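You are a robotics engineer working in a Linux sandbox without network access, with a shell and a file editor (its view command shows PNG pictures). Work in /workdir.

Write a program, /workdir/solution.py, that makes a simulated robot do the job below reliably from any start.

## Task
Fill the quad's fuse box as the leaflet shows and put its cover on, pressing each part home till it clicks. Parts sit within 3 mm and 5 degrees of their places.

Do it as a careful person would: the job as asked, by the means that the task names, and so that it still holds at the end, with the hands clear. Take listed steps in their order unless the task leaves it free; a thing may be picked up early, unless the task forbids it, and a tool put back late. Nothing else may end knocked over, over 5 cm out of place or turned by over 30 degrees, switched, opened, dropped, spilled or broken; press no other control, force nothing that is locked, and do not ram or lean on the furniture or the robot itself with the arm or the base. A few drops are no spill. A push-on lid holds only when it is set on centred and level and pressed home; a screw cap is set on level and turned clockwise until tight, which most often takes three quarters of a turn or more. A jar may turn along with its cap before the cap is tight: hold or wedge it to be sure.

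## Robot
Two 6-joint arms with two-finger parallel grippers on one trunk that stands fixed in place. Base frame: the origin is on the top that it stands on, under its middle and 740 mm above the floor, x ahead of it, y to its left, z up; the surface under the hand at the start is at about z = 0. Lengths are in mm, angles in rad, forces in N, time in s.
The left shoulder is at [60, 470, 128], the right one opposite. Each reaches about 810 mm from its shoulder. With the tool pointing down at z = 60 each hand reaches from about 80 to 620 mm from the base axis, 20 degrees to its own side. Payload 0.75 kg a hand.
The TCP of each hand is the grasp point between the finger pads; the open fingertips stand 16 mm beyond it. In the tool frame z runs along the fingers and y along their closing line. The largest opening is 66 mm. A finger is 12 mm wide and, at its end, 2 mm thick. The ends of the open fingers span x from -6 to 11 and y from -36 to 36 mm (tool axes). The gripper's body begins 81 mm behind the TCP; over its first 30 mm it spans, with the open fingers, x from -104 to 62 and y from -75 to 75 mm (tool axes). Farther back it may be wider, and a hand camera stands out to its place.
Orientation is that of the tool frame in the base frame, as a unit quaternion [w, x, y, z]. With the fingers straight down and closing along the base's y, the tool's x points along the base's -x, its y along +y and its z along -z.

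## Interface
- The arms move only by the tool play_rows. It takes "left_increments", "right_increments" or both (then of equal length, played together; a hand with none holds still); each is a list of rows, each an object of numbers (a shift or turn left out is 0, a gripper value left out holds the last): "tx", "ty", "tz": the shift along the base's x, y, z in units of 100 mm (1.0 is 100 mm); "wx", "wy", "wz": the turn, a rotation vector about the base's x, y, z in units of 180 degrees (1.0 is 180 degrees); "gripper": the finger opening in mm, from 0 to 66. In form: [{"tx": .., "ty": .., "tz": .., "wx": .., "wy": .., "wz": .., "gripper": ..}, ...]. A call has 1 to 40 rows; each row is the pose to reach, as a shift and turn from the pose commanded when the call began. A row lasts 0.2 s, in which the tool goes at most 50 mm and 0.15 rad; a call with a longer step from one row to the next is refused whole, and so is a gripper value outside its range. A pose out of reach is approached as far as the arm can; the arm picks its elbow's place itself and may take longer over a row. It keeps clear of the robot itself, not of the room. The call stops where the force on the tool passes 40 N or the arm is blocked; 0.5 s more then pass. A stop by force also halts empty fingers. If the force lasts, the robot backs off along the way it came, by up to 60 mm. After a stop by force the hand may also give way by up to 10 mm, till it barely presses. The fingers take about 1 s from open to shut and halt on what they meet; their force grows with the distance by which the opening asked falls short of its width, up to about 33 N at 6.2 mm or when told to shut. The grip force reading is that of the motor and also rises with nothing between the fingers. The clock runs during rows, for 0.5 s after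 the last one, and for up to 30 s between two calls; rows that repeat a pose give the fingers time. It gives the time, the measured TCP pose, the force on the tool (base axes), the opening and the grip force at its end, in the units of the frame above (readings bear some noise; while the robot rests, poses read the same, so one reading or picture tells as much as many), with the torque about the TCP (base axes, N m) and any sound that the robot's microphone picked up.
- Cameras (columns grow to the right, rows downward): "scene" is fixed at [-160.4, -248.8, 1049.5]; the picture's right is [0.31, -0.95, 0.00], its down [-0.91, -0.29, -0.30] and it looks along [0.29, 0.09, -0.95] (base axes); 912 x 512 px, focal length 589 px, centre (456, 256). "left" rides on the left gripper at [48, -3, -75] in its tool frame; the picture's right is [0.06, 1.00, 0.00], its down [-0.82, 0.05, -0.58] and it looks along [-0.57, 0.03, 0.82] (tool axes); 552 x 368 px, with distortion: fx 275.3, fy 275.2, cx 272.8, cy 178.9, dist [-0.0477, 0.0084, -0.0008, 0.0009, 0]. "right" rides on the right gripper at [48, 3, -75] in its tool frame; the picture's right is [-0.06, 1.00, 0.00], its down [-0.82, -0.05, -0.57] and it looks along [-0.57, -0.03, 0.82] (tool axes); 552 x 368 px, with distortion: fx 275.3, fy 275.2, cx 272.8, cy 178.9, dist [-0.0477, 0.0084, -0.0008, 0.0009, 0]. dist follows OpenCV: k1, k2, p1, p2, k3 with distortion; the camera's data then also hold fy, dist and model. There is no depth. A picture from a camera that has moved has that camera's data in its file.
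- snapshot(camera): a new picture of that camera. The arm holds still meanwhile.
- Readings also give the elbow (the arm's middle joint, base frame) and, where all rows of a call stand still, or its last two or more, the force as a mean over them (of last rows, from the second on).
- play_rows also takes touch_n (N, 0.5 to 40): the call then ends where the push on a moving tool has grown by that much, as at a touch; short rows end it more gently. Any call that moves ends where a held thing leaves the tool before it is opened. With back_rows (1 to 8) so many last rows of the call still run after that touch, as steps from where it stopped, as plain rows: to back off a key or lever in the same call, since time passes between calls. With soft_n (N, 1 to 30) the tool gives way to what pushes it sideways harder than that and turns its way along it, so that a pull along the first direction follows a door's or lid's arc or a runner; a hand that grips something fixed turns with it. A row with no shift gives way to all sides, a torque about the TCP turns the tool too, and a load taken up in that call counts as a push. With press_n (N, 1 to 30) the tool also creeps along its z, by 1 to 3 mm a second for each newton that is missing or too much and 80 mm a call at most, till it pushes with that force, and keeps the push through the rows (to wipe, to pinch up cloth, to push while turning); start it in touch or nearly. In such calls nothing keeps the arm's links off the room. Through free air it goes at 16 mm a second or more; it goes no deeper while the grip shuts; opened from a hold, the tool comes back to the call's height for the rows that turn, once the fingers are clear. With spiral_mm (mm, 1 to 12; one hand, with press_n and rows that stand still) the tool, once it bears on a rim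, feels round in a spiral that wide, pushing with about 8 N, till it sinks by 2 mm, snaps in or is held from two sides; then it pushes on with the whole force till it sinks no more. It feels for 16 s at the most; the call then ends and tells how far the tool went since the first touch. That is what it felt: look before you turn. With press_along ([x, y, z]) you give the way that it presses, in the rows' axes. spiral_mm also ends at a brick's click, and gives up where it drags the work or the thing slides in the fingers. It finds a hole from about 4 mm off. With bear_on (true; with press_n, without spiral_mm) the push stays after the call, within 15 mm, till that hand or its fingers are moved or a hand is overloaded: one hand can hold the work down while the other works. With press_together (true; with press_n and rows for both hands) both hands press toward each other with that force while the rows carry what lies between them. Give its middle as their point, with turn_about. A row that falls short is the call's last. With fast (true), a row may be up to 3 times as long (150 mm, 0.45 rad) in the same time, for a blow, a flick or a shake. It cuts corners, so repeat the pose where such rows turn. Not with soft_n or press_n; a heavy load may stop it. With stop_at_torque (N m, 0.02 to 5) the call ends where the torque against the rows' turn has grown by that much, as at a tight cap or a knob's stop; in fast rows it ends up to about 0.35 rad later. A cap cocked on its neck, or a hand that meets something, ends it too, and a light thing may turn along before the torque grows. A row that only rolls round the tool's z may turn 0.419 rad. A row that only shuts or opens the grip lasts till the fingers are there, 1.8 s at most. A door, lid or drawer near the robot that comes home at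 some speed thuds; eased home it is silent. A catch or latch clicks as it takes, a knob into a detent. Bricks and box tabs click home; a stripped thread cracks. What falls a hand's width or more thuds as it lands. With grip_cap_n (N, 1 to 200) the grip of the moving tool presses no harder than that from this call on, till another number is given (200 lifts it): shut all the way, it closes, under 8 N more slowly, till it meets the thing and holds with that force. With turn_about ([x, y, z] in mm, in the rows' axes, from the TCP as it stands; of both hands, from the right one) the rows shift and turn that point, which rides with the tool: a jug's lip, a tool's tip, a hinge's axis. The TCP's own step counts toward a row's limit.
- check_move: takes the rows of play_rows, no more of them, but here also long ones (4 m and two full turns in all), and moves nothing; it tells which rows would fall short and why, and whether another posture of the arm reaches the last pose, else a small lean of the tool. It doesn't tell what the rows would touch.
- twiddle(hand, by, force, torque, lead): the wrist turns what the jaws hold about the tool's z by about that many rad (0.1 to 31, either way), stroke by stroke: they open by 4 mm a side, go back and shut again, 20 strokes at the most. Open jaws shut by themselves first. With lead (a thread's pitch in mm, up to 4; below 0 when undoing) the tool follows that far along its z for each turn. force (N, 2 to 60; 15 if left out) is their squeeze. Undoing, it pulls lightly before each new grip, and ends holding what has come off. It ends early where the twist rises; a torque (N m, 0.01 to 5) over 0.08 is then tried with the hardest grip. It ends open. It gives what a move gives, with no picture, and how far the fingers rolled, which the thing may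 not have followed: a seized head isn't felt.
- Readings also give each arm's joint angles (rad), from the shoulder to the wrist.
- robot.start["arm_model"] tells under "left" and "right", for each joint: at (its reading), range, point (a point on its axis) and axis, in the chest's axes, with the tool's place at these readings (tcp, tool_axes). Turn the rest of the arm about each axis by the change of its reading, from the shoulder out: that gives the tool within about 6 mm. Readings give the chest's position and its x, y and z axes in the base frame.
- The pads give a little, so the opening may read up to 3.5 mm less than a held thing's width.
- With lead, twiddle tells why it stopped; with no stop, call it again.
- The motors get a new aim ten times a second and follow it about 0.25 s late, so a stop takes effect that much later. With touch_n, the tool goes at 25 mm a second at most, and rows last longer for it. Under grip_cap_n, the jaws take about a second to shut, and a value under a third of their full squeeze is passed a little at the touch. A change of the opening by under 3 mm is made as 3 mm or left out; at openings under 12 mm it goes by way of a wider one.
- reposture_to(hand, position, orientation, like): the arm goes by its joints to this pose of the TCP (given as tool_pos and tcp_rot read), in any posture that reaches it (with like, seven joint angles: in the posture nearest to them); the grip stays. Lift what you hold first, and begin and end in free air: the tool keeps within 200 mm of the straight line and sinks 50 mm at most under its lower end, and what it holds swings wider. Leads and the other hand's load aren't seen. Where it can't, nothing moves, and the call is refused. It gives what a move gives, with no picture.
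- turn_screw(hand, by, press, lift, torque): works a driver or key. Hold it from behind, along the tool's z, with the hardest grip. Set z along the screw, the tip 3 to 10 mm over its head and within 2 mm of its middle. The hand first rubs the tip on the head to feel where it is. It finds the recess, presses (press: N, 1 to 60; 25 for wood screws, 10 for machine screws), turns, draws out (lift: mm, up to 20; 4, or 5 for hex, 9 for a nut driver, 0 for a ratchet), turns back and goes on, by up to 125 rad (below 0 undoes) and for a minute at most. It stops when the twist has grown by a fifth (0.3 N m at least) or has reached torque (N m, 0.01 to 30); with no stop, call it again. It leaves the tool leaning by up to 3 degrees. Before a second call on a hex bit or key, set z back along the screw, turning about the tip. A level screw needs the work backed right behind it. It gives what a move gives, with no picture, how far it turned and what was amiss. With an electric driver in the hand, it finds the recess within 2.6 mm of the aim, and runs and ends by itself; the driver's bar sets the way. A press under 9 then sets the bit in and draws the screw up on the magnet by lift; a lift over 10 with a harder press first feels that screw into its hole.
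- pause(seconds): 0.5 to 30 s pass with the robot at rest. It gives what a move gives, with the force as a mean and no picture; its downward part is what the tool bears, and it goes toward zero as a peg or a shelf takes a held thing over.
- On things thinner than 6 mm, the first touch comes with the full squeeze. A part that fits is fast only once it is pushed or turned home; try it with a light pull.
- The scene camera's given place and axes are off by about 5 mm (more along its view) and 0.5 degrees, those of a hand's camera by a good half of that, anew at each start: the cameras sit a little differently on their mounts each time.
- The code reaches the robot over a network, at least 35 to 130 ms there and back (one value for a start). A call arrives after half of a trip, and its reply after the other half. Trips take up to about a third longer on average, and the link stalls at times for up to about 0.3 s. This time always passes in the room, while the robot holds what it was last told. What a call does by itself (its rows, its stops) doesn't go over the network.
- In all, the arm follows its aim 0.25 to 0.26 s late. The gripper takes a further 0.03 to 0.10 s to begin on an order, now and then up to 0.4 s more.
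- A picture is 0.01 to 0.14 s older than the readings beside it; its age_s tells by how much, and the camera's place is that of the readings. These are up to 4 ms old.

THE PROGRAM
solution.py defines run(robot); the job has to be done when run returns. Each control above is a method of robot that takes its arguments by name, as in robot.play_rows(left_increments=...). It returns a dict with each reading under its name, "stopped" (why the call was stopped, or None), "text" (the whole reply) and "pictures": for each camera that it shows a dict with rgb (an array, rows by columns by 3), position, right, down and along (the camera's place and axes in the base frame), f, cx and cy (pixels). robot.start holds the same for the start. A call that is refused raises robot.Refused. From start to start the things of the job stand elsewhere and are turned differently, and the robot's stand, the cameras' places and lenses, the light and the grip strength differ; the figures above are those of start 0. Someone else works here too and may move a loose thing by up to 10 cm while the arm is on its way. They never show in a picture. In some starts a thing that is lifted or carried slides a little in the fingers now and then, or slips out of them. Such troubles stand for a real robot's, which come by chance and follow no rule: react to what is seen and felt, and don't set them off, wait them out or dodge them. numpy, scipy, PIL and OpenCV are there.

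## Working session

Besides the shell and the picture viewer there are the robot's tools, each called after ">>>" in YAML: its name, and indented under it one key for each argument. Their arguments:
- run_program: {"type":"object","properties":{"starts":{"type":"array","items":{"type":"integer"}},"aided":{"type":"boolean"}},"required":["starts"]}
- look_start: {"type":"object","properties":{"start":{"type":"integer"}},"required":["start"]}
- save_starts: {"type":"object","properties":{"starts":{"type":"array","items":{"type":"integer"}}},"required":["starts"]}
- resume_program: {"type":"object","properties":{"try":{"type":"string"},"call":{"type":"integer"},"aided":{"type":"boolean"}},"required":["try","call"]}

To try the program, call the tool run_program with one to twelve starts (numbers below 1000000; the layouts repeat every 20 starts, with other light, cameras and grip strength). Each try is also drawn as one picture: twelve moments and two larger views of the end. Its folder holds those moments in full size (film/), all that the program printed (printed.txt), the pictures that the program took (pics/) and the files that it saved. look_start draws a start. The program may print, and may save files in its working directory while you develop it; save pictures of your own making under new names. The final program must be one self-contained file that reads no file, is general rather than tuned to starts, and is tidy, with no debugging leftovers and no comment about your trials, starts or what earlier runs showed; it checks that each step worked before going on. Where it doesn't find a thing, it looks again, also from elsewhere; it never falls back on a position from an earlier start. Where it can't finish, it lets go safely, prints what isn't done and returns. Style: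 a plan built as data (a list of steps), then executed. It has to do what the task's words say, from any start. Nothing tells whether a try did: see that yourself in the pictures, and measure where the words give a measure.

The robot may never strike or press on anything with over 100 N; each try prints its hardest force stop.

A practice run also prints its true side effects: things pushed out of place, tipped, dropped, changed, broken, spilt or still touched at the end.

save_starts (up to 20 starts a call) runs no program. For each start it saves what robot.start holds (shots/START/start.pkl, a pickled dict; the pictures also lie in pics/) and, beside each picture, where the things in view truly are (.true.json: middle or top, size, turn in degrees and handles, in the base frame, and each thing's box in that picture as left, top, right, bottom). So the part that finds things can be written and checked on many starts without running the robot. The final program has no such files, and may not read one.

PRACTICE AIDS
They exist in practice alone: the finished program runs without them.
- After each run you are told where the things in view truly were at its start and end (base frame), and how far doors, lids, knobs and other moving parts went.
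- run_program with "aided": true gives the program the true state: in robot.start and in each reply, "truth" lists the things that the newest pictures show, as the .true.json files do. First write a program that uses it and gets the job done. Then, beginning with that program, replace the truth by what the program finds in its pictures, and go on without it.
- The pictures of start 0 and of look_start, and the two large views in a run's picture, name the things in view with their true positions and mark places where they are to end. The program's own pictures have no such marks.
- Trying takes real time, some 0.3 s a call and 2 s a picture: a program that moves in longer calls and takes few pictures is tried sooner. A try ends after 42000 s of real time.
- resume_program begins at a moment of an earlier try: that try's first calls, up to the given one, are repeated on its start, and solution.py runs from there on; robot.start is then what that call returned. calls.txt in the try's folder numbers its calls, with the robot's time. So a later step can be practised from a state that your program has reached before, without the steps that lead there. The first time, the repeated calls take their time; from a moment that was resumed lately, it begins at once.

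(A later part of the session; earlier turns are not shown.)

```bash
cd /workdir; cat src/f_job.py
```

```text
# ---------------------------------------------------------------- the work

# Lookouts over the bench for either hand: how far ahead, how far to its own side, and the lean.
LOOKOUTS = ((220, 250, 15), (220, 50, 0), (300, 450, 15), (380, 250, 15), (380, 50, 0))
# Where to feel for the slots when a part lands beside them, in mm from the first aim.
PROBES = ((0, 0), (0, 1), (0, -1), (1.3, -0.5), (1.3, 0.6), (-1.3, 0.6), (-1.3, -0.5), (0, -1.9), (0, 1.9))
LEANS = (0, 5, 10, 15, 20, 25, 30, 35)
TOUCH, BUMP, SIDEWAYS, HARDEST = 7.0, 12.0, 27.0, 35.0


class Job:
    def __init__(self, robot):
        self.robot = robot
        self.hands = [Hand(robot, "left"), Hand(robot, "right")]
        self.box = Box("fuse box", BOX, BOX_HEIGHT)
        self.sources = {
            "fuses": FuseRack("fuse rack", FUSE_RACK, RACK_HEIGHT, {y: fuse(None) for y in FUSE_PLACES}),
            "relays": RelayRack("relay rack", RELAY_RACK, RACK_HEIGHT, {y: RELAY for y in RELAY_PLACES}),
            "cover": Cover("cover", COVER + bench(40, 102, 0), 0)}
        self.views, self.redone = {}, set()
        self.hand = self.grasp = self.held = self.back = None
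        self.nudge = np.zeros(2)

    # ------------------------------------------------------------ getting about

    @staticmethod
    def lookout(hand, ahead, aside, lean):
        return (shift(ahead, aside * hand.outward, 330) @ turn("x", lean * hand.outward)
                @ turn("z", -90 * hand.outward) @ DOWN)

    def clear(self, but=None):
        """Takes the hands up and out to their own sides."""
        for hand in self.hands:
            rest = self.lookout(hand, 250, 400, 0)
            if hand is not but and np.linalg.norm((hand.pose - rest)[:3, 3]) > 40:
                hand.move(rest)

    def travel(self, goal, grip=None):
        self.clear(self.hand)
        self.hand.move(shift(z=15) @ goal, grip)
        self.hand.move(goal)

    def withdraw(self):
        """Takes the working hand straight up out of whatever it is at."""
        hand = self.hand
        if hand is not None and hand.pose[2, 3] < 200:
            hand.touching = True
            hand.move(shift(z=12) @ hand.pose, pace=8)
            hand.touching = False
            hand.move(shift(z=45) @ hand.pose, pace=15)

    # ------------------------------------------------------------ finding things

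    def view_from(self, hand, lookout):
        if (hand, lookout) not in self.views:
            self.clear(hand)
            if hand is None:
                view = View(self.robot.snapshot(camera="scene")["pictures"]["scene"])
            else:
                hand.move(self.lookout(hand, *lookout), 66)
                view = hand.look()
                view = view.without(hand.fingers(view))
            self.views[hand, lookout] = view
        return self.views[hand, lookout]

    def survey(self, thing):
        """Looks from one place after another till the pictures agree on where the thing stands."""
        others = [other for other in (self.box, *self.sources.values()) if other is not thing and other.guess is not None]
        stations = [(hand, lookout) for lookout in LOOKOUTS for hand in self.hands]
        if thing.guess is not None:
            self.views.clear()
            stations.sort(key=lambda one: np.linalg.norm(
                place(self.lookout(one[0], *one[1]), (-100, 0, 330)) - thing.guess[:3, 3]))
        hits = []
        for number, station in enumerate([(None, None)] + stations):
            view = self.view_from(*station)
            for other in others:
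                pose, score = match(view, inv(view.pose) @ other.guess, other.shape(), LOOSE, (8, 4))
                if score > 0.55:
                    view = view.without(shade(view, pose, [b for b in other.shape() if b.colour != WOOD], 1))
            for pose in sweep(view, thing.shape(), thing.height, thing.turns):
                pose, score = thing.appraise(view, pose)
                pose = upright(view.pose @ pose, thing.height)
                if score > 0.55 and all(np.linalg.norm((pose - other.guess)[:2, 3]) > 40 for other in others):
                    hits.append((score - 0.55, number, pose))
            self.note("survey", thing, station, hits, number)
            thing.guess, thing.poses = self.agreed(hits, thing.guess), {}
            if any(thing.guess is hit[2] for hit in hits):
                return
        raise Stuck(f"the {thing.name} is nowhere to be seen")

    @staticmethod
    def agreed(hits, otherwise):
        """The sighting that the pictures bear out well, and clearly better than any other."""
        def near(one, other):
            return np.linalg.norm((one[2] - other[2])[:2, 3]) < 50

        def evidence(hit, among):
            return sum({one[1]: one[0] for one in sorted(among, key=lambda one: one[0]) if near(hit, one)}.values())

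        if not hits:
            return otherwise
        best = max(hits, key=lambda hit: evidence(hit, hits) + hit[0] / 10)
        rest = [hit for hit in hits if not near(hit, best)]
        rival = max((evidence(hit, rest) for hit in rest), default=0)
        return best[2] if evidence(best, hits) > max(0.24, rival + 0.12) else otherwise

    def see(self, thing, spread, view=None):
        """Updates the thing's pose from a picture of the working hand's camera."""
        hand = self.hand
        view = view or hand.look()
        view = view.without(hand.fingers(view))
        prior = inv(view.pose) @ thing.pose(hand)
        for wide in ([spread, LOOSE] if hand.side in thing.poses else [LOOSE]):
            starts = [prior] + thing.search(view, prior, wide if wide is LOOSE else NEAR)
            fits = [thing.fit(view, start, prior, wide) for start in starts]
            pose, merit = max(fits, key=lambda fit: fit[1] - min(0.25, 0.01 * np.sum((untwist(inv(prior) @ fit[0]) / wide) ** 2)))
            self.note("see", thing, view, pose, merit, wide, prior)
            if merit > 0 and tilt(view.pose @ pose) < 10:
                thing.poses[hand.side] = view.pose @ pose
                return view
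        raise Lost(thing)

    def read_rack(self):
        """Looks along the fuse rack from its end to tell the fuses by their colours."""
        rack = self.sources["fuses"]
        self.hand = min(self.hands, key=lambda hand: np.linalg.norm(hand.shoulder - rack.guess[:3, 3]))
        facing = np.sign(place(inv(rack.guess), self.hand.shoulder)[1])
        for back in (100, 160, 40):
            over = rack.guess @ shift(y=back * facing, z=160)
            poses = (over @ self.tool_over(facing, lean) for lean in (-15, 0, 15, 30))
            self.travel(next(filter(self.hand.reaches, poses), self.hand.pose), 66)
            view = self.hand.look()
            view = view.without(self.hand.fingers(view))
            priors = [inv(view.pose) @ rack.guess @ shift(y=y) for y in range(-90, 91, 20)]
            reads = [rack.read(view, match(view, prior, rack.shape(), LOOSE)[0]) for prior in priors]
            merit, pose, colours = max(reads, key=lambda one: one[0])
            self.note("colours", colours, round(merit, 2), untwist(inv(rack.guess) @ view.pose @ pose)[:3].round(), [round(r[0], 2) for r in reads])
            if merit > 1.15:
                rack.colours, rack.parts, rack.poses[self.hand.side] = colours, rack.fuses(colours), view.pose @ pose
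                rack.guess = upright(view.pose @ pose, rack.height)
                return
        raise Lost(rack)

    # ------------------------------------------------------------ picking a part up

    def tool_over(self, facing, lean):
        """The tool's pose with the pads on a frame's origin, closing along its x, looking against facing."""
        return turn("x", -lean * facing) @ turn("z", -90 * facing) @ DOWN @ shift(z=7) @ inv(self.hand.tips)

    @staticmethod
    def backed(distance):
        """The tool's step back from a thing that keeps the thing in the camera's view."""
        return shift(x=0.2 * distance, z=-distance)

    def choose_grasp(self, part, source, y):
        """Picks the hand, and its pose in the part's frame, with the best lean that leaves some reach to spare.

        Returns how far from its middle the part has to be held, which only the cover allows.
        """
        hands = sorted(self.hands, key=lambda hand: np.linalg.norm(hand.shoulder - place(source.guess, (0, y, 0))))
        leans = sorted(LEANS, key=lambda lean: abs(lean - part.kind.lean))
        choices = [(spare, lean, 0) for spare in (22, 8) for lean in leans] + [(8, -5, 0), (8, -10, 0)]
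        if part.kind is COVER_KIND:
            choices += [(14, -10, 30), (14, -10, 45), (8, -10, 60), (4, -20, 65)]
        else:
            choices += [(8, -15, 0), (6, -20, 0), (2, -25, 0)]
        for hand, (spare, lean, along) in itertools.product(hands, choices):
            self.clear(hand)
            origin, seat = source.pose(hand) @ shift(y=y), self.box.pose(hand) @ part.seat
            facing = np.sign(place(inv(seat), hand.shoulder)[1])
            self.hand = hand
            self.grasp = shift(y=-facing * along, z=part.kind.pad) @ self.tool_over(facing, lean)
            if hand.reaches(origin @ self.grasp @ self.backed(part.kind.hover), origin @ self.grasp,
                            seat @ shift(z=40) @ self.grasp, seat @ self.grasp @ self.backed(75), spare=spare):
                return -facing * along
        raise Stuck("it is out of reach")

    def take(self, part):
        kind, source = part.kind, self.sources[part.kind.source]
        if source is self.sources["fuses"] and not source.colours:
            self.read_rack()
        y = source.place_of(part)
        along = self.choose_grasp(part, source, y)
        hand, self.views = self.hand, {}
        if not along:
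            self.travel(self.box.pose(hand) @ part.seat @ self.grasp @ self.backed(75), 66)
            self.see(self.box, NEAR)

        def over(height):
            return source.pose(hand) @ shift(y=y) @ self.grasp @ self.backed(height)

        self.travel(over(kind.hover), kind.opening)
        view = self.see(source, NEAR)
        if kind is RELAY_KIND and source.reversed(view, inv(view.pose) @ source.pose(hand), y):
            source.guess, source.poses = source.guess @ turn("z", 180), {}
            source.parts = {-at: body for at, body in source.parts.items()}
            raise Stuck("it stands the other way round")
        for height in (kind.hover, 35, 12):
            hand.settle(over(height), 1 + height / 20, 3)
            if height < kind.hover:
                self.see(source, NEAR)
        hand.settle(over(0), 0.8)
        hand.grip(0)
        if not -4.5 < hand.opening - kind.width < 1.5:
            hand.grip(kind.opening)
            raise Stuck("the fingers didn't close on it")
        hand.least_opening, self.held, self.nudge = kind.width - 6, inv(self.grasp), np.zeros(2)
        self.back = part._replace(seat=shift(y=y + 1.2 * along))
        source.parts.pop(y, None)
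        start, up = hand.pose, source.pose(hand)[:3, 2]
        for height in (8, 18, 62):
            hand.move(shift(*(height * up)) @ start, pace=15)
        self.feel(part, hand.look())
        self.note("lifted", hand, part)
        if along:
            self.put_back()
            raise Stuck("it had to be moved into reach first")

    def feel(self, part, view, low=False):
        """Updates where the part sits in the hand. Low in its seat little of it shows, so it counts for less."""
        hand, prior = self.hand, self.hand.mount @ self.held
        if part.kind is COVER_KIND:
            pose, merit = find_held_cover(view, prior)
        else:
            if hand.side in self.box.poses:
                nearer = {y: body for y, body in self.box.parts.items() if (y - part.seat[1, 3]) * self.grasp[1, 0] > 0}
                blocks = [b for y, body in nearer.items() for b in moved(body, y=y)]
                view = view.without(shade(view, inv(view.pose) @ self.box.pose(hand), blocks, 3))
            pad = place(inv(self.held) @ hand.tips, (0, 0, -7))
            pose, merit = find_held(view, prior, pad, part.body, part.kind.extras * (not low))
        corners = grid_of((14, 14), (4, 4), (12, 12)) + (0, 0, 12)
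        still = np.abs(view.project(pose, corners) - view.project(prior, corners)).max() < 1
        self.note("feel", part, view, pose, merit, hand, still)
        if merit < (0.7 if part.kind is COVER_KIND else 0.5):
            raise Stuck("it doesn't show clearly in the fingers")
        share = 0.35 if still else 1
        if low:
            share = min(share, np.radians(4) / (abs(untwist(inv(prior) @ pose)[3]) + 1e-6))
        self.held = inv(hand.mount) @ blend(prior, pose, share)

    # ------------------------------------------------------------ putting a part in

    def seat(self, part):
        return (self.sources[part.kind.source] if part is self.back else self.box).pose(self.hand) @ part.seat

    def offset(self, part):
        """Where the held part's lowest point is from its seat: across, along and above."""
        pose = inv(self.seat(part)) @ self.hand.pose @ self.held
        tip = place(pose, (0, 0, 0 if part.kind is COVER_KIND else -part.kind.prongs))
        return tip[:2], pose[2, 3]

    def over_seat(self, part, height, aim=(0, 0)):
        return self.seat(part) @ shift(*aim, height) @ inv(self.held)

    def aim(self, part):
        """Brings the part down to just over its seat, looking at both on the way."""
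        hand, kind = self.hand, part.kind
        slant = (inv(self.held)[1, 2] - np.clip(inv(self.held)[1, 2], -0.17, 0.17)) * (kind is not COVER_KIND)
        for height, back, spread in ((52, 90, AGAIN), (33, 65, AGAIN), (14, 0, CLOSE), (5, 0, CLOSE)):
            hover = self.over_seat(part, kind.prongs + height, self.nudge - (0, back * slant))
            if height > 40:
                self.travel(hover)
            hand.settle(hover, 0.5 + height / 12, 2.2 + height / 10, 4)
            if hand.force[2] > BUMP:
                raise Stuck("it bumped into something")
            view = hand.look()
            if kind is COVER_KIND:
                if height > 40:
                    self.feel(part, view)
                elif abs(self.tipped(view)) > 1.5:
                    raise Stuck("it moved in the fingers")
                self.see(self.box.veiled(), spread, through_cover(view, hand.mount @ self.held))
            else:
                self.feel(part, view)
                self.see(self.box, spread, view.without(shade(view, hand.mount @ self.held, part.body + kind.extras)))
            self.note("hover", hand, part)

    def tipped(self, view):
        """By how many degrees the cover has tipped in the fingers, going by its top's edges alone."""
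        prior = self.hand.mount @ self.held
        starts = [prior @ shift(z=COVER_KIND.pad) @ turn("x", degrees) @ shift(z=-COVER_KIND.pad) for degrees in (0, -3, 3)]
        pose, share = max((track_cover(view, start, prior, (0.1, 0.3, 0.4, 0.05, 0.002, 0.002), False) for start in starts),
                          key=lambda fit: round(fit[1], 1))
        change = untwist(inv(prior) @ pose)
        self.note("shifted", view, pose, share, change)
        if share < 0.45 or abs(change[2]) > 1.5:
            raise Stuck("it moved in the fingers")
        return np.degrees(change[3])

    def sink(self, part, aim, step, stalled):
        """One step down toward the seat; tells whether the part followed."""
        height, down = self.offset(part)[1], -self.seat(part)[:3, 2]
        self.hand.follow([self.over_seat(part, height - step, aim)] * 3, push=down * 2.5 * stalled)
        self.note("sink", self.hand, part, aim)
        return height - self.offset(part)[1] > min(0.4, 0.5 * max(step, 0.4))

    def eased(self, part, aim):
        """Gives up an aim that the seat pushes back against."""
        force = (self.hand.force @ self.seat(part)[:3, :3])[:2]
        excess = force - np.clip(force, -TOUCH, TOUCH)
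        return np.where(excess == 0, aim, self.offset(part)[0] + np.clip(0.1 * excess, -0.8, 0.8))

    def enter(self, part):
        """Lowers the part into the mouth of its seat, feeling about for it where it lands beside it."""
        hand, probes, aim, followed, patience = self.hand, iter(PROBES + self.nudge), self.nudge, True, 0
        for _ in range(60):
            offset, height = self.offset(part)
            if height < part.kind.prongs - part.kind.entry:
                return (aim + offset) / 2
            aim = self.eased(part, aim)
            miss = np.linalg.norm((offset - aim) / (1.4, 1))
            if hand.force[2] > TOUCH and not followed:
                patience -= 1
                if patience < 0 or miss < 0.45:
                    aim, patience = np.array(next(probes, (np.nan, 0))), 2
                if np.isnan(aim[0]):
                    break
                followed = self.sink(part, aim, -0.3 * (hand.force[2] > TOUCH + 3), False)
            else:
                step = 1.5 if miss < 0.7 and hand.force[2] < TOUCH else 0.6
                followed = self.sink(part, aim, step, not followed and hand.force[2] < TOUCH)
        raise Stuck("it doesn't find its way in")

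    def push_home(self, part, aim, hardest):
        """Pushes on till there is a click, yielding a little to the seat but not so far as to tip the part."""
        hand, followed = self.hand, True
        for _ in range(45):
            offset, height = self.offset(part)
            jammed = hand.force[2] > hardest or np.linalg.norm(hand.force[:2]) > SIDEWAYS or hand.reply["stopped"]
            if hand.clicked or jammed or height < -4:
                break
            aim = self.eased(part, aim)
            given = np.clip((offset - aim) / 2, (-1, -0.2), (1, 0.2))
            followed = self.sink(part, aim + given, 2 if followed and hand.force[2] < 5 else 1, not followed)
        return hand.clicked

    def confirm_entry(self, part):
        """Looks whether the part went in itself, rather than giving way in the fingers."""
        view = self.hand.look()
        if part.kind is COVER_KIND:
            degrees = self.tipped(view)
            if self.offset(part)[1] + 87 * abs(np.radians(degrees)) > LEDGE - 2:
                self.nudge = np.clip(self.nudge + (0, 0.9 * np.sign(degrees)), -2, 2)
                raise Stuck("it caught on the box's edge")
        else:
            self.feel(part, view, low=True)
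            if self.offset(part)[1] > part.kind.prongs - 2:
                raise Stuck("it caught beside its slots")

    @contextlib.contextmanager
    def in_touch(self):
        """Lets the hand bear on things, and takes its push off again afterwards."""
        hand = self.hand
        lag, hand.clicked, hand.touching = hand.lag, False, True
        try:
            yield
        finally:
            hand.relax(lag)
            hand.touching = False

    def insert(self, part):
        with self.in_touch():
            slack = self.enter(part) - self.offset(part)[0]
            self.confirm_entry(part)
            self.push_home(part, self.offset(part)[0] + slack, HARDEST)
        self.note("relaxed", self.hand, part)
        if not self.hand.clicked:
            raise Stuck("it doesn't click")
        if part.kind is not COVER_KIND and part.name not in self.redone and self.crookedness(part) > 3.3:
            self.redone.add(part.name)
            with contextlib.suppress(Slipped):  # If the fingers slide off, it stays where it clicked.
                self.withdraw()
                raise Stuck("it sat crooked")

    def crookedness(self, part):
        """The clicked part's angle to its seat, in degrees."""
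        with contextlib.suppress(Stuck):
            self.feel(part, self.hand.look(), low=True)
        self.note("clicked", self.hand, part)
        return tilt(inv(self.seat(part)) @ self.hand.pose @ self.held)

    def release(self, part):
        self.hand.grip(part.kind.opening)
        self.held = None
        self.withdraw()

    def fit(self, part):
        if self.held is None:
            self.take(part)
        self.aim(part)
        self.insert(part)
        self.release(part)
        if part.kind is not COVER_KIND:
            self.box.parts[part.seat[1, 3]] = seated(part.body)

    # ------------------------------------------------------------ trying again

    def put_back(self):
        """Returns the held part to where it came from."""
        part, source = self.back, self.sources[self.back.kind.source]
        self.withdraw()
        self.travel(self.over_seat(part, part.kind.prongs + 45))
        self.hand.settle(self.over_seat(part, part.kind.prongs + 5), 0.8)
        self.nudge = np.zeros(2)
        with self.in_touch():
            self.push_home(part, self.enter(part), BUMP)
        self.release(part)
        if part.kind is COVER_KIND:
            source.guess, source.poses = upright(self.seat(part), 0), {self.hand.side: self.seat(part)}
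        else:
            source.parts[part.seat[1, 3]] = part.body

    def attempt(self, action, *arguments):
        """Does a step, starting it over after a fault; tells what is wrong if it can't be done."""
        trouble = None
        for number in range(8):
            try:
                if trouble:
                    self.recover(trouble, afresh=number % 3 == 0)
                action(self, *arguments)
                return None
            except (Stuck, self.robot.Refused, np.linalg.LinAlgError) as fault:
                trouble = fault
                self.note("fault", fault)
        return trouble

    def recover(self, trouble, afresh):
        if isinstance(trouble, Slipped):
            self.held = None
        self.withdraw()
        if self.held is not None and (afresh or abs(place(self.grasp @ self.hand.tips, (0, 0, 0))[1]) > 15):
            self.put_back()
        if isinstance(trouble, Lost) and self.held is None:
            self.survey(trouble.thing)

    def give_up(self):
        """Sets down whatever is held and takes the hands clear."""
        for action in (Job.withdraw, Job.put_back, Job.clear):
            with contextlib.suppress(Stuck, self.robot.Refused):
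                if action is not Job.put_back or self.held is not None:
                    action(self)

    def find(self, name):
        self.survey(self.sources.get(name, self.box))


def plan():
    """The leaflet's steps, in its order."""
    fuses = [Part(name + " fuse", FUSE_KIND, name, fuse(COLOURS[name]), shift(y=FUSE_WAYS[name]))
             for name in ("yellow", "red", "green", "orange", "blue")]
    relays = [Part(name + " relay", RELAY_KIND, None, RELAY, shift(y=y)) for name, y in zip(("winch", "lamps"), RELAY_WAYS)]
    cover = Part("cover", COVER_KIND, None, COVER, shift(z=-LEDGE))
    return ([("find the " + name, Job.find, name) for name in ("box", "fuses", "relays")]
            + [("fit the " + part.name, Job.fit, part) for part in fuses + relays]
            + [("find the cover", Job.find, "cover"), ("fit the cover", Job.fit, cover), ("take the hands clear", Job.clear)])


def run(robot):
    job, steps = Job(robot), plan()
    for number, (_, *step) in enumerate(steps):
        trouble = job.attempt(*step)
        if trouble:
            job.give_up()
            print(f"Stopped: {trouble}. Not done:", ", ".join(left[0] for left in steps[number:-1]))
            return
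    print("The fuse box is filled and covered.")
```

```bash
cd /workdir; cat src/d_arm.py src/e_things.py
```

```text
# ---------------------------------------------------------------- the arms

class Stuck(Exception):
    """A step didn't work out."""


class Slipped(Stuck):
    """The part has left the fingers."""


class Lost(Stuck):
    """A thing isn't where it was thought to be."""

    def __init__(self, thing):
        super().__init__(f"the {thing.name} isn't where it was seen")
        self.thing = thing


def between(start, goal):
    """The shift and the turn, in the base's axes, that lead from one pose to another."""
    return np.r_[goal[:3, 3] - start[:3, 3], Rotation.from_matrix(goal[:3, :3] @ start[:3, :3].T).as_rotvec()]


def advanced(pose, way):
    return frame(Rotation.from_rotvec(way[3:]).as_matrix() @ pose[:3, :3], pose[:3, 3] + way[:3])


def row_of(way):
    return dict(zip(("tx", "ty", "tz", "wx", "wy", "wz"), (way / np.repeat([100, np.pi], 3)).tolist()))


class Hand:
    """One arm, steered in joint space so that the friction's dead band can be allowed for.

    All poses are in the frame of the readings; `tips` is where the hand's camera sees the
    fingertips, in the tool's frame, so that fingers and things share the camera's errors.
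    """

    GIVE = np.array([2.5, 2.5, 2.0, 3.0, 3.0, 3.0]) / 1e6  # rad for each N mm on a joint

    def __init__(self, robot, side):
        self.robot, self.side, start = robot, side, robot.start
        model = start["arm_model"][side]
        chest = frame(np.array(start["chest axes"]).T, start["chest position"])
        self.used = [i for i, axis in enumerate(model["axis"]) if np.linalg.norm(axis) > 0.5]
        axes = np.array(model["axis"])[self.used] @ chest[:3, :3].T
        self.axes = axes / np.linalg.norm(axes, axis=1, keepdims=True)
        self.pivots = place(chest, np.array(model["point"])[self.used])
        self.zero = np.array(model["at"])[self.used]
        self.rest = chest @ frame(Rotation.from_matrix(np.array(model["tool_axes"]).T).as_matrix(), model["tcp"])
        self.shoulder = self.pivots[1]
        self.outward = np.sign(self.shoulder[1])
        self.take(start)
        self.command, self.slack = self.pose, np.zeros(6)
        view = View(start["pictures"][side])
        self.mount, self.looks = inv(view.pose) @ self.pose, 0
        self.seen_tips = find_fingers(view, self.mount @ TIP, self.opening)[0]
        self.least_opening, self.touching, self.clicked = 0.0, False, False

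    @property
    def tips(self):
        return inv(self.mount) @ self.seen_tips

    def take(self, reply):
        self.reply = reply
        self.pose = reading_pose(reply, self.side)
        self.opening = reply[self.side + "_opening"]
        self.force = np.array(reply.get(self.side + "_mean force", reply[self.side + "_force"]), float)
        self.joints = self.solve(self.pose, np.array(reply[self.side + "_joint angles"])[self.used])

    def chain(self, joints):
        """The tool's pose at these joint angles and its Jacobian."""
        pose, lines = np.eye(4), []
        turns = Rotation.from_rotvec(self.axes * (joints - self.zero)[:, None]).as_matrix()
        for axis, pivot, rot in zip(self.axes, self.pivots, turns):
            lines.append((pose[:3, :3] @ axis, place(pose, pivot)))
            pose = pose @ frame(rot, pivot - rot @ pivot)
        pose = pose @ self.rest
        axes, pivots = np.array(lines).transpose(1, 0, 2)
        return pose, np.c_[np.cross(axes, pose[:3, 3] - pivots), axes].T

    def solve(self, pose, joints):
        scale = np.repeat([1, 200], 3)
        for _ in range(30):
            now, jacobian = self.chain(joints)
            error, jacobian = between(now, pose) * scale, jacobian * scale[:, None]
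            if np.abs(error).max() < 0.005:
                break
            step = np.linalg.solve(jacobian.T @ jacobian + 4 * np.eye(6), jacobian.T @ error)
            joints = joints + step / max(1, np.abs(step).max() / 0.3)
        return joints

    def reaches(self, *poses, spare=20):
        """Whether the arm reaches these poses, even if they lie that much nearer or farther."""
        rows = []
        for pose, extra in itertools.product(poses, (-spare, spare)):
            away = pose[:2, 3] - self.shoulder[:2]
            rows.append(row_of(between(self.command, shift(*(extra * away / np.linalg.norm(away))) @ pose)))
        return "would fall short" not in self.robot.check_move(**{self.side + "_increments": rows})["text"]

    def band(self, joints):
        """How far friction keeps each joint behind its command."""
        wrist = place(self.chain(joints)[0], (0, 0, -150))
        reach = np.linalg.norm((wrist - self.shoulder)[:2])
        return np.array([2.6, 4 + 0.029 * reach, 6, 2, 2.5, 3.5]) / 1000

    def play(self, commands, grip=None, slack=None):
        """Plays commanded poses as rows; a stop is a fault unless a touch is expected."""
        path, lag = [], self.lag
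        self.slack = self.slack if slack is None else slack
        for last, command in zip([self.command] + commands, commands):
            way = between(last, command)
            count = int(max(np.linalg.norm(way[:3]) / 48, np.linalg.norm(way[3:]) / 0.14)) + 1
            path += [advanced(last, way * part) for part in np.arange(1, count + 1) / count]
        while path:
            rows = [row_of(between(self.command, pose)) for pose in path[:40]]
            if grip is not None:
                rows[0]["gripper"] = float(grip)
            self.take(self.robot.play_rows(**{self.side + "_increments": rows}))
            self.command, path, stopped = path[len(rows) - 1], path[40:], self.reply["stopped"]
            self.clicked |= any(sound in str(self.reply.get("heard")) for sound in ("snap", "click"))
            if stopped:
                self.command, self.slack, path = self.pose, np.zeros(6), []
            elif "out of reach" in self.reply["text"]:
                self.command, self.slack, path = advanced(self.pose, lag), np.zeros(6), []
            if self.opening < self.least_opening:
                self.least_opening = 0.0
                raise Slipped("it slipped out of the fingers")
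            if stopped and not self.touching:
                raise Stuck(stopped)

    @property
    def lag(self):
        """How far the tool is behind its command, friction aside."""
        return between(self.chain(self.joints + self.slack)[0], self.command)

    def follow(self, poses, grip=None, push=(0, 0, 0)):
        """Takes the tool through these poses, each joint led by its dead band, adding a push in N."""
        joints, slack, commands = self.joints, self.slack, []
        give = self.GIVE * (self.chain(joints)[1][:3].T @ push)
        for pose in poses:
            goal = self.solve(pose, joints)
            moving = ((goal - joints) * slack > 0) | (np.abs(goal - joints) > 0.0008)
            slack = np.where(moving, np.sign(goal - joints) * self.band(goal), slack)
            joints = np.where(moving, goal, joints)
            commands.append(advanced(self.chain(joints + slack + give)[0], self.lag))
        self.play(commands, grip, slack)

    def move(self, goal, grip=None, pace=35.0):
        """A straight move that eases in and out."""
        start, way = self.pose, between(self.pose, goal)
        count = min(30, int(np.ceil(1.5 * max(np.linalg.norm(way[:3]) / pace, np.linalg.norm(way[3:]) / 0.11))) + 1)
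        parts = np.arange(1, count + 1) / count
        self.follow([advanced(start, way * part ** 2 * (3 - 2 * part)) for part in parts], grip)

    def settle(self, goal, within, below=1.5, tries=5):
        """Moves to the goal till the fingertips are that near to it, sideways and in height."""
        for _ in range(tries):
            self.move(goal, pace=15)
            miss = (self.pose @ self.tips - goal @ self.tips)[:3, 3]
            if np.linalg.norm(miss[:2]) < within and abs(miss[2]) < below:
                break
        if np.linalg.norm(miss) > 6 + within + below:
            raise Stuck("the hand doesn't get there")

    def relax(self, lag):
        """Stays in place and stops pushing; lag is what it was in free air."""
        self.play([advanced(self.pose, lag)] * 2, slack=np.zeros(6))

    def grip(self, opening):
        self.least_opening = 0.0
        self.play([self.command], opening)

    def look(self):
        """Takes a picture; the tool's place in the camera's frame is the mean over all of them."""
        view = View(self.robot.snapshot(camera=self.side)["pictures"][self.side])
        self.looks += 1
        self.mount = blend(self.mount, inv(view.pose) @ self.pose, 1 / self.looks)
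        return view

    def fingers(self, view):
        return finger_mask(view, self.seen_tips, self.opening)


# ---------------------------------------------------------------- the things on the bench

# How far a pose may be off, in mm and rad.
LOOSE, NEAR = (18, 18, 12, 0.06, 0.06, 0.08), (4, 4, 4, 0.03, 0.03, 0.03)
AGAIN, CLOSE = (2.5, 2.5, 2.5, 0.012, 0.012, 0.012), (1, 1, 1, 0.006, 0.006, 0.006)


def upright(pose, height):
    return shift(pose[0, 3], pose[1, 3], height) @ turn("z", np.degrees(np.arctan2(pose[1, 0], pose[0, 0])))


def tilt(pose):
    return np.degrees(np.arccos(np.clip(pose[2, 2], -1, 1)))


class Thing:
    """Something that stands on the bench, the parts that it bears, and its pose as each hand saw it."""

    turns = range(-90, 90, 10)

    def __init__(self, name, blocks, height, parts=()):
        self.name, self.blocks, self.height, self.parts = name, blocks, height, dict(parts)
        self.guess, self.poses = None, {}

    def shape(self, parts=None):
        return self.blocks + [b for y, body in (parts or self.parts).items() for b in moved(body, y=y)]

    def pose(self, hand):
        return self.poses.get(hand.side, self.guess)

    def appraise(self, view, pose):
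        """Improves a rough pose in a picture from afar, and scores it."""
        return match(view, pose, self.shape(), (6, 6, 6, 0.04, 0.04, 0.08), (5, 2.5))

    def search(self, view, prior, spread):
        """Rough poses to start a fit from; rows of like parts can mislead a wide search, so it has several."""
        return [match(view, prior @ shift(y=y), self.shape(), spread)[0] for y in ((0, -35, 35) if spread is LOOSE else (0,))]

    def fit(self, view, pose, prior, spread):
        """The exact pose in a picture from near by, and its merit, which is above zero for a true fit."""
        pose, share = track(view, pose, prior, spread, self.shape())
        return pose, self.merit(share, fitness(view, pose, self.shape()))

    @staticmethod
    def merit(share, like):
        return share + like if share > 0.58 and like > 0.55 else -1.0


class Box(Thing):
    turns = range(-180, 180, 12)

    def search(self, view, prior, spread):
        roughs = super().search(view, prior, spread)
        free = SLOT_RIMS[~hidden(inv(prior)[:3, 3], SLOT_RIMS + (0, 0, 0.1), self.shape())]
        return roughs + [match_lines(view, rough, NEAR, free, YELLOWNESS) for rough in [prior] + roughs]

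    def fit(self, view, pose, prior, spread):
        """Where free slots should show, they have to."""
        pose, share = track(view, pose, prior, spread, self.shape(), slots=True)
        merit, slots = self.merit(share, fitness(view, pose, self.shape())), slot_marks(view, pose, 2, self.shape())[3]
        found = ((slots > 0).sum() + 2) / (len(slots) + 4)
        return pose, merit + found if found > 0.3 else -1.0

    def veiled(self):
        """The box as it shows through the cover: only by the parts in it."""
        thing = Thing(self.name, [BOX[0]._replace(skip=PAINT)], self.height, self.parts)
        thing.guess, thing.poses = self.guess, self.poses
        return thing


class FuseRack(Thing):
    colours = None

    def appraise(self, view, pose):
        pose, score = super().appraise(view, pose)
        colours = None if self.colours else read_colours(view, pose)[0]
        if colours:
            score = max(score, fitness(view, pose, self.shape(self.fuses(colours))))
        return pose, score

    @staticmethod
    def fuses(colours):
        return {y: fuse(COLOURS[name]) for y, name in colours.items()}

    def read(self, view, rough):
        """The merit of a rough pose for the full rack, the exact pose, and the fuses' colours."""
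        colours, doubt = read_colours(view, rough)
        if colours is None:
            return -1.0, rough, None
        shape = self.shape(self.fuses(colours))
        pose, share = track(view, rough, rough, LOOSE, shape)
        return share + fitness(view, pose, shape) - doubt, pose, colours

    def place_of(self, part):
        return next(y for y, name in self.colours.items() if name == part.colour)


class RelayRack(Thing):
    def place_of(self, part):
        if not self.parts:
            raise Stuck("there is no relay left")
        return max(self.parts)

    def reversed(self, view, pose, y):
        """Whether this relay's white stripe, which marks its key, lies on the other side."""
        near, far = (np.median(sample(view.rgb, view.project(pose, grid_of((1, 1), (8, 1), (0, 1)) + (x, y, 25))))
                     for x in (-10.7, 10.7))
        return far > 1.15 * near


class Cover(Thing):
    def place_of(self, part):
        return 0

    def appraise(self, view, pose):
        """Much on the bench is as grey as the cover, so its red rim and its top's edges have to show too."""
        pose, score = super().appraise(view, pose)
        if score < 0.45:
            return pose, score
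        scores = []
        for y in (0, -30, 30):
            rough = match_lines(view, pose @ shift(y=y), (5, 15, 8, 0.04, 0.03, 0.06), RIM[0], REDNESS)
            fine = track_cover(view, rough, rough, (4, 8, 8, 0.04, 0.04, 0.04))[0]
            rim, crown = edge_marks(view, fine, RIM, 2, 0.6, "red"), edge_marks(view, fine, CROWN, 2, 1.8)
            lines = [closeness(marks, misfits(view, fine, marks) / 1.5) for marks in (rim, rim, crown)]
            shown = min(1, np.sqrt(len(rim[0]) / 100))
            scores.append((fine, 0.06 + shown * np.mean(lines + [fitness(view, fine, self.shape())])))
        return max(scores, key=lambda one: one[1])

    def search(self, view, prior, spread):
        roughs = super().search(view, prior, spread) if spread is LOOSE else [prior]
        return [pose for rough in roughs for pose in match_rim(view, rough, (4, 8, 6, 0.07, 0.02, 0.03))]

    def fit(self, view, pose, prior, spread):
        pose, share = track_cover(view, pose, prior, spread)
        return pose, share if share > 0.7 else -1.0


# prongs: how far a part goes into its seat; entry: how far in it surely has found the way; pad: the height on it at which the fingers hold it;
# opening: how wide they come down over it, from hover; lean: the tool's best lean for seeing it;
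# extras: what shows of it once it is lifted.
Kind = namedtuple("Kind", "source prongs entry width pad opening hover lean extras")
FUSE_KIND = Kind("fuses", prongs=12.7, entry=4, width=29, pad=13, opening=44, hover=60, lean=0, extras=BLADES)
RELAY_KIND = Kind("relays", prongs=11, entry=4, width=27.5, pad=12, opening=42, hover=60, lean=14, extras=[])
COVER_KIND = Kind("cover", prongs=LEDGE, entry=7, width=50, pad=31, opening=66, hover=90, lean=0, extras=[])
Part = namedtuple("Part", "name kind colour body seat")
```

```bash
cd /workdir; cat src/a_core.py src/b_edges.py
```

```text
import contextlib
import copy
import itertools
from collections import namedtuple

import cv2
import numpy as np
from scipy import optimize, special
from scipy.spatial.transform import Rotation


# ---------------------------------------------------------------- frames

def frame(rot=None, pos=(0, 0, 0)):
    out = np.eye(4)
    if rot is not None:
        out[:3, :3] = rot
    out[:3, 3] = pos
    return out


def shift(x=0.0, y=0.0, z=0.0):
    return frame(None, (x, y, z))


def turn(axis, degrees):
    return frame(Rotation.from_euler(axis, degrees, degrees=True).as_matrix())


def inv(pose):
    return frame(pose[:3, :3].T, -pose[:3, :3].T @ pose[:3, 3])


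def place(pose, points):
    return np.asarray(points, float) @ pose[:3, :3].T + pose[:3, 3]


def twist(vector):
    """The frame for a shift (first three, mm) and a rotation vector (last three)."""
    return frame(Rotation.from_rotvec(vector[3:]).as_matrix(), vector[:3])


def untwist(pose):
    return np.r_[pose[:3, 3], Rotation.from_matrix(pose[:3, :3]).as_rotvec()]


def blend(pose, other, share):
    return pose @ twist(share * untwist(inv(pose) @ other))


def grid_of(*axes):
    """All offsets on a grid; each axis is given as its reach and its step."""
    values = [np.arange(-int(reach / step), int(reach / step) + 1) * float(step) for reach, step in axes]
    return np.stack(np.meshgrid(*values, indexing="ij"), -1).reshape(-1, len(axes))


def reading_pose(reply, side):
    w, x, y, z = reply[side + "_tcp_rot"]
    return frame(Rotation.from_quat([x, y, z, w]).as_matrix(), reply[side + "_tool_pos"])


# ---------------------------------------------------------------- pictures

class View:
    """One picture with its lens, the place of its camera as read, and a mask of what to ignore."""

    def __init__(self, picture):
        self.rgb = np.asarray(picture["rgb"], np.float32)
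        self.height, self.width = self.rgb.shape[:2]
        self.focal = np.array([picture["f"], picture.get("fy", picture["f"])], float)
        self.centre = np.array([picture["cx"], picture["cy"]], float)
        self.dist = np.array(picture.get("dist", np.zeros(5)), float)
        u, _, vt = np.linalg.svd(np.array([picture["right"], picture["down"], picture["along"]], float).T)
        self.pose = frame(u @ vt, picture["position"])
        self.mask = np.zeros((self.height, self.width), np.float32)

    def without(self, mask):
        other = copy.copy(self)
        other.mask = np.maximum(self.mask, mask)
        return other

    def pixels(self, points):
        """Where points of the camera's frame lie in the picture."""
        depth = np.maximum(points[..., 2], 1e-3)
        x, y = np.clip(points[..., 0] / depth, -1.6, 1.6), np.clip(points[..., 1] / depth, -1.6, 1.6)
        k1, k2, p1, p2, k3 = self.dist[:5]
        r2 = x * x + y * y
        gain = 1 + r2 * (k1 + r2 * (k2 + r2 * k3))
        bent = np.stack([x * gain + 2 * p1 * x * y + p2 * (r2 + 2 * x * x),
                         y * gain + 2 * p2 * x * y + p1 * (r2 + 2 * y * y)], -1)
        return bent * self.focal + self.centre

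    def project(self, pose, points):
        return self.pixels(place(pose, points))

    def rays(self, pixels):
        """Directions in the camera's frame, with a depth of one."""
        pixels = np.asarray(pixels, float)
        rays = np.concatenate([(pixels - self.centre) / self.focal, np.ones(pixels.shape[:-1] + (1,))], -1)
        for _ in range(8):
            rays[..., :2] += (pixels - self.pixels(rays)) / self.focal
        return rays

    def inside(self, pixels, margin=0):
        return ((pixels >= margin) & (pixels <= np.array([self.width, self.height]) - 1 - margin)).all(-1)


def sample(image, pixels, border=cv2.BORDER_REPLICATE):
    """The image's values at fractional pixels, for any shape of pixel array."""
    flat = np.asarray(pixels, np.float32).reshape(-1, 2)
    count = len(flat)
    grid = np.zeros((-(-max(count, 1) // 1024) * 1024, 2), np.float32)
    grid[:count] = flat
    values = cv2.remap(image, grid.reshape(-1, 1024, 2), None, cv2.INTER_LINEAR, borderMode=border)
    return values.reshape((-1,) + image.shape[2:])[:count].reshape(np.shape(pixels)[:-1] + image.shape[2:])


def vertex(before, peak, after):
    """The offset of a parabola's top from the middle one of three values."""
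    bend = np.minimum(before - 2 * peak + after, -1e-9)
    return np.clip(0.5 * (before - after) / bend, -0.5, 0.5)


def misfits(view, pose, marks):
    return ((view.project(pose, marks[0]) - marks[1]) * marks[2]).sum(-1)


def fit_pose(view, pose, marks, prior, spread, scale):
    """Moves a thing's pose (in the camera's frame) till its points lie on their marks.

    marks holds the points, the pixels where they were seen, the direction along which each was
    measured and its weight. Returns the pose and the misfits in pixels.
    """
    stiffness, steps = np.diag(1 / np.asarray(spread, float)), np.diag([1e-2] * 3 + [1e-4] * 3)
    for _ in range(6):
        error = misfits(view, pose, marks)
        slope = np.stack([(misfits(view, pose @ twist(step), marks) - error) / step.sum() for step in steps], 1)
        trust = np.sqrt(marks[3]) / (1 + (error / scale) ** 2) / max(0.5 * scale, 0.35)
        system = np.vstack([slope * trust[:, None], stiffness])
        wanted = -np.r_[error * trust, stiffness @ untwist(inv(prior) @ pose)]
        pose = pose @ twist(np.linalg.lstsq(system, wanted, rcond=None)[0])
    return pose, misfits(view, pose, marks)


def join(*marks):
    return tuple(np.concatenate(column) for column in zip(*marks))


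# ---------------------------------------------------------------- edges of known shapes

Block = namedtuple("Block", "low high colour skip radius", defaults=[0.0])
PAINT = "top side foot"
REDNESS, YELLOWNESS = np.array([(0.775, -1.225, 0.45), (0.6, 0.4, -1)], np.float32)


def block(x, y, z, colour, skip="", radius=0.0):
    """A cuboid from half widths or ranges; skip names the levels whose edges don't show, radius rounds them."""
    low, high = np.array([(-v, v) if np.isscalar(v) else v for v in (x, y, z)], float).T
    return Block(low, high, colour, skip, radius)


def moved(blocks, x=0.0, y=0.0, z=0.0):
    return [b._replace(low=b.low + (x, y, z), high=b.high + (x, y, z)) for b in blocks]


def cast(eye, rays, blocks, inset=0.0):
    """How far along each ray the first block lies, which it is, and along which axis its face looks."""
    rays = np.where(np.abs(rays) < 1e-9, 1e-9, rays)
    a = (np.array([b.low for b in blocks]) + inset - eye)[:, None] / rays
    b = (np.array([b.high for b in blocks]) - inset - eye)[:, None] / rays
    near, leave = np.minimum(a, b), np.maximum(a, b).min(2)
    enter = np.where((near.max(2) < leave) & (leave > 0), near.max(2), np.inf)
    which, index = enter.argmin(0), np.arange(len(rays))
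    return enter[which, index], which, near[which, index].argmax(1)


def hidden(eye, points, blocks):
    """Which points lie behind one of the solid blocks, seen from the eye."""
    return cast(eye, points - eye, [b for b in blocks if (b.high - b.low).min() > 0.3], 0.08)[0] < 1


def line_points(start, end, step, trim=1.0):
    length = np.linalg.norm(end - start)
    count = max(1, int(round((length - 2 * trim) / step)))
    along = length / 2 + ((np.arange(count) + 0.5) / count - 0.5) * max(length - 2 * trim, 0)
    tangent = (end - start) / length
    return start + along[:, None] * tangent, np.tile(tangent, (count, 1))


def ring(x, y, z, steps=(3, 2), trim=2.5, middle=0.0):
    """Points and directions round a level rectangle."""
    corners = np.array([(x, y, z), (-x, y, z), (-x, -y, z), (x, -y, z)], float) + (middle, 0, 0)
    return join(*[line_points(corners[i], corners[i - 1], steps[i % 2], trim) for i in range(4)])


def block_edges(view, pose, blocks, step):
    """Points and directions of the edges that the camera can see and tell apart."""
    eye = inv(pose)[:3, 3]
    found = [(np.zeros((0, 3)),) * 3]
    for low, high, _, skip, radius in blocks:
        ends = np.array([low, high])
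        for axis, i, j in itertools.product(range(3), (0, 1), (0, 1)):
            a, b = [k for k in range(3) if k != axis]
            level = "side" if axis == 2 else ("foot", "top")[j]
            if level in skip or high[axis] - low[axis] < 1.5:
                continue
            start, end = low.copy(), high.copy()
            start[a] = end[a] = ends[i, a]
            start[b] = end[b] = ends[j, b]
            facing = [(eye[a] - start[a]) * (2 * i - 1) > 0, (eye[b] - start[b]) * (2 * j - 1) > 0]
            if not any(facing) or (radius and all(facing)):
                continue
            spots, ways = line_points(start, end, step, 1 + radius)
            corner = np.zeros(3)
            corner[[a, b]] = 2 * i - 1, 2 * j - 1
            outward = np.cross(ways[0], eye - start)
            rounding = radius * (outward * np.sign(outward @ corner) / np.linalg.norm(outward) - corner)
            if all(facing):
                here = view.project(pose, spots)
                along = view.project(pose, spots + ways) - here
                along /= np.linalg.norm(along, axis=1, keepdims=True) + 1e-9
                keep = np.ones(len(spots), bool)
                for k, side in ((a, i), (b, j)):
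                    across = spots.copy()
                    across[:, k] = ends[1 - side, k]
                    gap = view.project(pose, across) - here
                    keep &= np.abs(gap[:, 0] * along[:, 1] - gap[:, 1] * along[:, 0]) > 3.5
                spots, ways = spots[keep], ways[keep]
            found.append((spots, ways, spots + rounding))
    sharp, tangents, points = join(*found)
    keep = ~hidden(eye, sharp, blocks)
    return points[keep], tangents[keep]


def edge_frames(view, pose, points, tangents):
    here = view.project(pose, points)
    along = view.project(pose, points + 0.5 * tangents) - here
    size = np.linalg.norm(along, axis=1, keepdims=True) + 1e-9
    along = along / size
    return here, along, np.c_[-along[:, 1], along[:, 0]], 2 * size[:, 0]


def edge_marks(view, pose, edges, reach, floor=4.0, sort="step"):
    """Looks across each edge point for the nearest "step" in colour, "rise" in light or thin "red" line."""
    points, tangents = edges
    here, along, normal, size = edge_frames(view, pose, points, tangents)
    keep = view.inside(here, 3) & (place(pose, points)[:, 2] > 15) & (size > 0.35) & (sample(view.mask, here) < 0.5)
    points, here, along, normal = points[keep], here[keep], along[keep], normal[keep]
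    offsets = np.arange(-reach - 0.5, reach + 0.6, 0.5)
    span = np.arange(-5.5, 5.6) if sort == "red" else np.arange(-2.5, 2.6)

    def profile(across):
        grid = here[:, None, None] + (offsets + across)[:, None, None] * normal[:, None, None]
        return sample(view.rgb, grid + span[:, None] * along[:, None, None]).mean(2)

    if sort == "red":
        steep = ((profile(-1) + profile(0) + profile(1)) / 3 - (profile(-4) + profile(4)) / 2) @ REDNESS
    else:
        change = (profile(1) + profile(0.5) - profile(-0.5) - profile(-1)) / 2
        steep = change.sum(2) / np.sqrt(3) if sort == "rise" else np.linalg.norm(change, axis=2)
    middle = steep[:, 1:-1]
    peaks = (middle >= steep[:, :-2]) & (middle > steep[:, 2:]) & (middle > floor)
    merit = peaks * np.sqrt(np.abs(middle)) * np.exp(-0.5 * (offsets[1:-1] / (0.6 * reach)) ** 2)
    rows, best = np.arange(len(points)), merit.argmax(1) + 1
    found = offsets[best] + 0.5 * vertex(steep[rows, best - 1], steep[rows, best], steep[rows, best + 1])
    weights = peaks.any(1) * np.clip(steep[rows, best] / (4 * floor), 0, 1)
    return points, here + found[:, None] * normal, normal, weights


def support(marks, misfit, within=1.0):
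    """The share of the points looked for that were found where the fitted pose puts them."""
    return float(((marks[3] > 0) & (np.abs(misfit) < within)).sum() / max(len(misfit), 1))


def closeness(marks, misfit):
    """Like the support, but faint marks and those that lie a little off count less."""
    return float((marks[3] / (1 + (misfit / 0.6) ** 2)).sum() / max(len(misfit), 1))


# ---------------------------------------------------------------- colours of known shapes

def tones(rgb):
    """Brightness and two colour contrasts, on a scale where light and colour cast only add a constant."""
    axes = np.array([(0.2, 0.2, 0.2), (1, -1, 0), (0.5, 0.5, -1)], np.float32)
    return np.log(np.asarray(rgb, np.float32) + 12) @ axes.T


def blurred(values, weight, sigma):
    """Blurs the values where they have weight; the blurred weight is the last channel."""
    both = cv2.GaussianBlur(np.dstack([values * weight[..., None], weight]).astype(np.float32), (0, 0), sigma)
    both[..., :-1] /= both[..., -1:] + 1e-4
    return both


def skin(eye, blocks, blur):
    """Points all over a shape as seen from the eye, and the blurred tones that they should show."""
    low, high = np.min([b.low for b in blocks], 0), np.max([b.high for b in blocks], 0)
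    corners = np.array(list(itertools.product(*zip(low, high))))
    corners[:, 2] = np.minimum(corners[:, 2], eye[2] - 30)
    spread = (eye + (corners - eye) * (eye[2] / (eye[2] - corners[:, 2:])))[:, :2]
    step = max(blur / 3, 0.8)
    xs, ys = (np.arange(max(a, c - 40), min(b, d + 40), step)
              for a, b, c, d in zip(spread.min(0), spread.max(0), low, high))
    if eye[2] < 10 or min(len(xs), len(ys)) < 2:
        return np.zeros((2, 0, 3))
    grid = np.stack(np.meshgrid(xs, ys, [0.0], indexing="ij"), -1)[:, :, 0]
    rays = grid.reshape(-1, 3) - eye
    depth, which, axis = join(*[cast(eye, some, blocks) for some in np.array_split(rays, 1 + len(rays) // 1000)])
    colours = np.array([b.colour or (np.nan,) * 3 for b in blocks], float)[which]
    known = np.isfinite(depth) & np.isfinite(colours[:, 0])
    shown = np.nan_to_num(tones(np.where(axis[:, None] == 2, colours, 0.68 * np.maximum(colours - (15, 22, 32), 0))))
    wanted = blurred(shown.reshape(grid.shape), known.reshape(grid.shape[:2]) * 1.0, blur / step).reshape(-1, 4)
    keep = known & (wanted[:, 3] > 0.7)
    return eye + depth[keep, None] * rays[keep], wanted[keep, :3]


def likeness(view, image, poses, points, wanted):
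    """For each pose, from -1 to 1, how like the wanted tones the picture is. Hidden points count against it."""
    scores = []
    lens = np.array([(view.focal[0], 0, view.centre[0]), (0, view.focal[1], view.centre[1]), (0, 0, 1)])
    points = np.c_[points, np.ones(len(points))].astype(np.float32).T
    for part in np.array_split((lens @ poses[:, :3]).astype(np.float32), 1 + len(poses) // 2000):
        rays = part @ points
        depth = np.maximum(rays[:, 2], 1e-3)
        values = cv2.remap(image, rays[:, 0] / depth, rays[:, 1] / depth, cv2.INTER_LINEAR)
        weight = values[..., 3]
        total = weight.sum(1) + 1e-3
        seen = values[..., :3] * weight[..., None]
        a, b = np.einsum("nmc->nc", seen), weight @ wanted
        both = np.einsum("nmc,mc->n", seen, wanted) - (a * b).sum(1) / total
        power = (np.einsum("nmc,nmc->n", seen, values[..., :3]) + weight @ (wanted ** 2).sum(1)
                 - (a * a + b * b).sum(1) / total)
        scores.append(2 * both / (power + (len(wanted) - total) * wanted.var(0).sum() * 0.5))
    return np.concatenate(scores)


def plain(view, sigma):
    """The picture's tones without the lens's distortion, blurred."""
    grid = np.stack(np.meshgrid(np.arange(view.width), np.arange(view.height)), -1)
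    pixels = view.pixels(np.dstack([(grid - view.centre) / view.focal, np.ones(grid.shape[:2])]))
    free = sample(1 - view.mask, pixels, cv2.BORDER_CONSTANT)
    out = blurred(sample(tones(view.rgb), pixels), free, sigma)
    out[..., 3] = free
    return out


def twists(vectors):
    poses = np.tile(np.eye(4), (len(vectors), 1, 1))
    poses[:, :3, :3], poses[:, :3, 3] = Rotation.from_rotvec(vectors[:, 3:]).as_matrix(), vectors[:, :3]
    return poses


def climb(pose, spread, blurs, scorer_for):
    """Searches about that spread round a pose for the best score, from coarse to fine."""
    dice, spread = np.random.default_rng(0), np.asarray(spread, float)
    mean, scatter, score = np.zeros(6), np.eye(6), -1.0
    for blur in blurs:
        scorer = scorer_for(pose @ twist(mean * spread), blur)
        if scorer is None:
            return pose, -1.0
        for _ in range(5):
            tries = np.r_[[mean], dice.multivariate_normal(mean, scatter, 450)]
            scores = scorer(pose @ twists(tries * spread))
            elite = tries[np.argsort(0.002 * (tries ** 2).sum(1) - scores)[:40]]
            scatter = 0.25 * scatter + 0.75 * (elite - mean).T @ (elite - mean) / len(elite)
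            mean, score = elite.mean(0), scores.max()
        scatter = scatter + 0.007 * np.eye(6)
    return pose @ twist(mean * spread), float(score)


def colour_scorer(view, pose, blocks, blur):
    """A function that scores poses near this one by a shape's colours, if enough of it is in view."""
    points, wanted = skin(inv(pose)[:3, 3], blocks, blur)
    pixels = view.project(pose, points)
    keep = np.flatnonzero(view.inside(pixels) & (sample(view.mask, pixels) < 0.5))
    if len(keep) < 60:
        return None
    keep = np.random.default_rng(0).permutation(keep)[:900]
    image = plain(view, blur * view.focal[0] / max(np.median(place(pose, points[keep])[:, 2]), 40))
    return lambda poses: likeness(view, image, poses, points[keep], wanted[keep])


def match(view, pose, blocks, spread, blurs=(6, 3, 1.5)):
    """Finds the pose, within about that spread, at which a shape's colours fit the picture best."""
    return climb(pose, spread, blurs, lambda best, blur: colour_scorer(view, best, blocks, blur))


def match_lines(view, pose, spread, points, hue):
    """Finds the pose, within about that spread, that puts these points on thin lines of that hue."""
    tinged = view.rgb @ hue
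    ridge = cv2.GaussianBlur(tinged, (0, 0), 1.5) - cv2.GaussianBlur(tinged, (0, 0), 5)
    ridge = np.clip(ridge * 60 / view.rgb.mean(), 0, 1 if hue is REDNESS else 5)

    def scorer_for(best, blur):
        pixels = view.project(best, points)
        shown = points[view.inside(pixels, 8) & (sample(view.mask, pixels) < 0.5)]
        image = cv2.GaussianBlur(ridge / max(ridge.max(), 1), (0, 0), blur) * max(1, blur / 2)

        def scorer(poses):
            moved_points = shown @ poses[:, :3, :3].transpose(0, 2, 1) + poses[:, None, :3, 3]
            return sample(image, view.pixels(moved_points), cv2.BORDER_CONSTANT).mean(1)

        return scorer if len(shown) >= 20 else None

    return climb(pose, spread, (7, 4, 1.5), scorer_for)[0]


def fitness(view, pose, blocks):
    scorer = colour_scorer(view, pose, blocks, 2)
    return float(scorer(pose[None])[0]) if scorer else -1.0


def sweep(view, blocks, height, turns, count=3):
    """The likeliest few places for a shape that stands anywhere on the bench, in the camera's frame."""
    spots = grid_of((330, 11), (600, 11), (0, 1)) + (330, 0, height)
    seen = place(inv(view.pose), spots)
    spots = spots[view.inside(view.pixels(seen)) & (seen[:, 2] > 50) & (np.abs(seen[:, :2]).max(1) < 1.2 * seen[:, 2])]
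    if len(spots) == 0:
        return []
    points, wanted = skin(np.array([0, 0, 5000.0]), blocks, 6)
    keep = np.random.default_rng(0).permutation(len(points))[:160]
    image = plain(view, 5 * view.focal[0] / np.median(place(inv(view.pose), spots)[:, 2]))
    vectors = np.zeros((len(spots) * len(turns), 6))
    vectors[:, :3], vectors[:, 5] = np.repeat(spots, len(turns), 0), np.tile(np.radians(turns), len(spots))
    poses = inv(view.pose) @ twists(vectors)
    scores, found = likeness(view, image, poses, points[keep], wanted[keep]), []
    for _ in range(count):
        best = scores.argmax()
        found.append(poses[best])
        same = np.linalg.norm(vectors[:, :2] - vectors[best, :2], axis=1) < 40
        scores[same & (np.cos(vectors[:, 5] - vectors[best, 5]) > 0)] = -1
    return found
```

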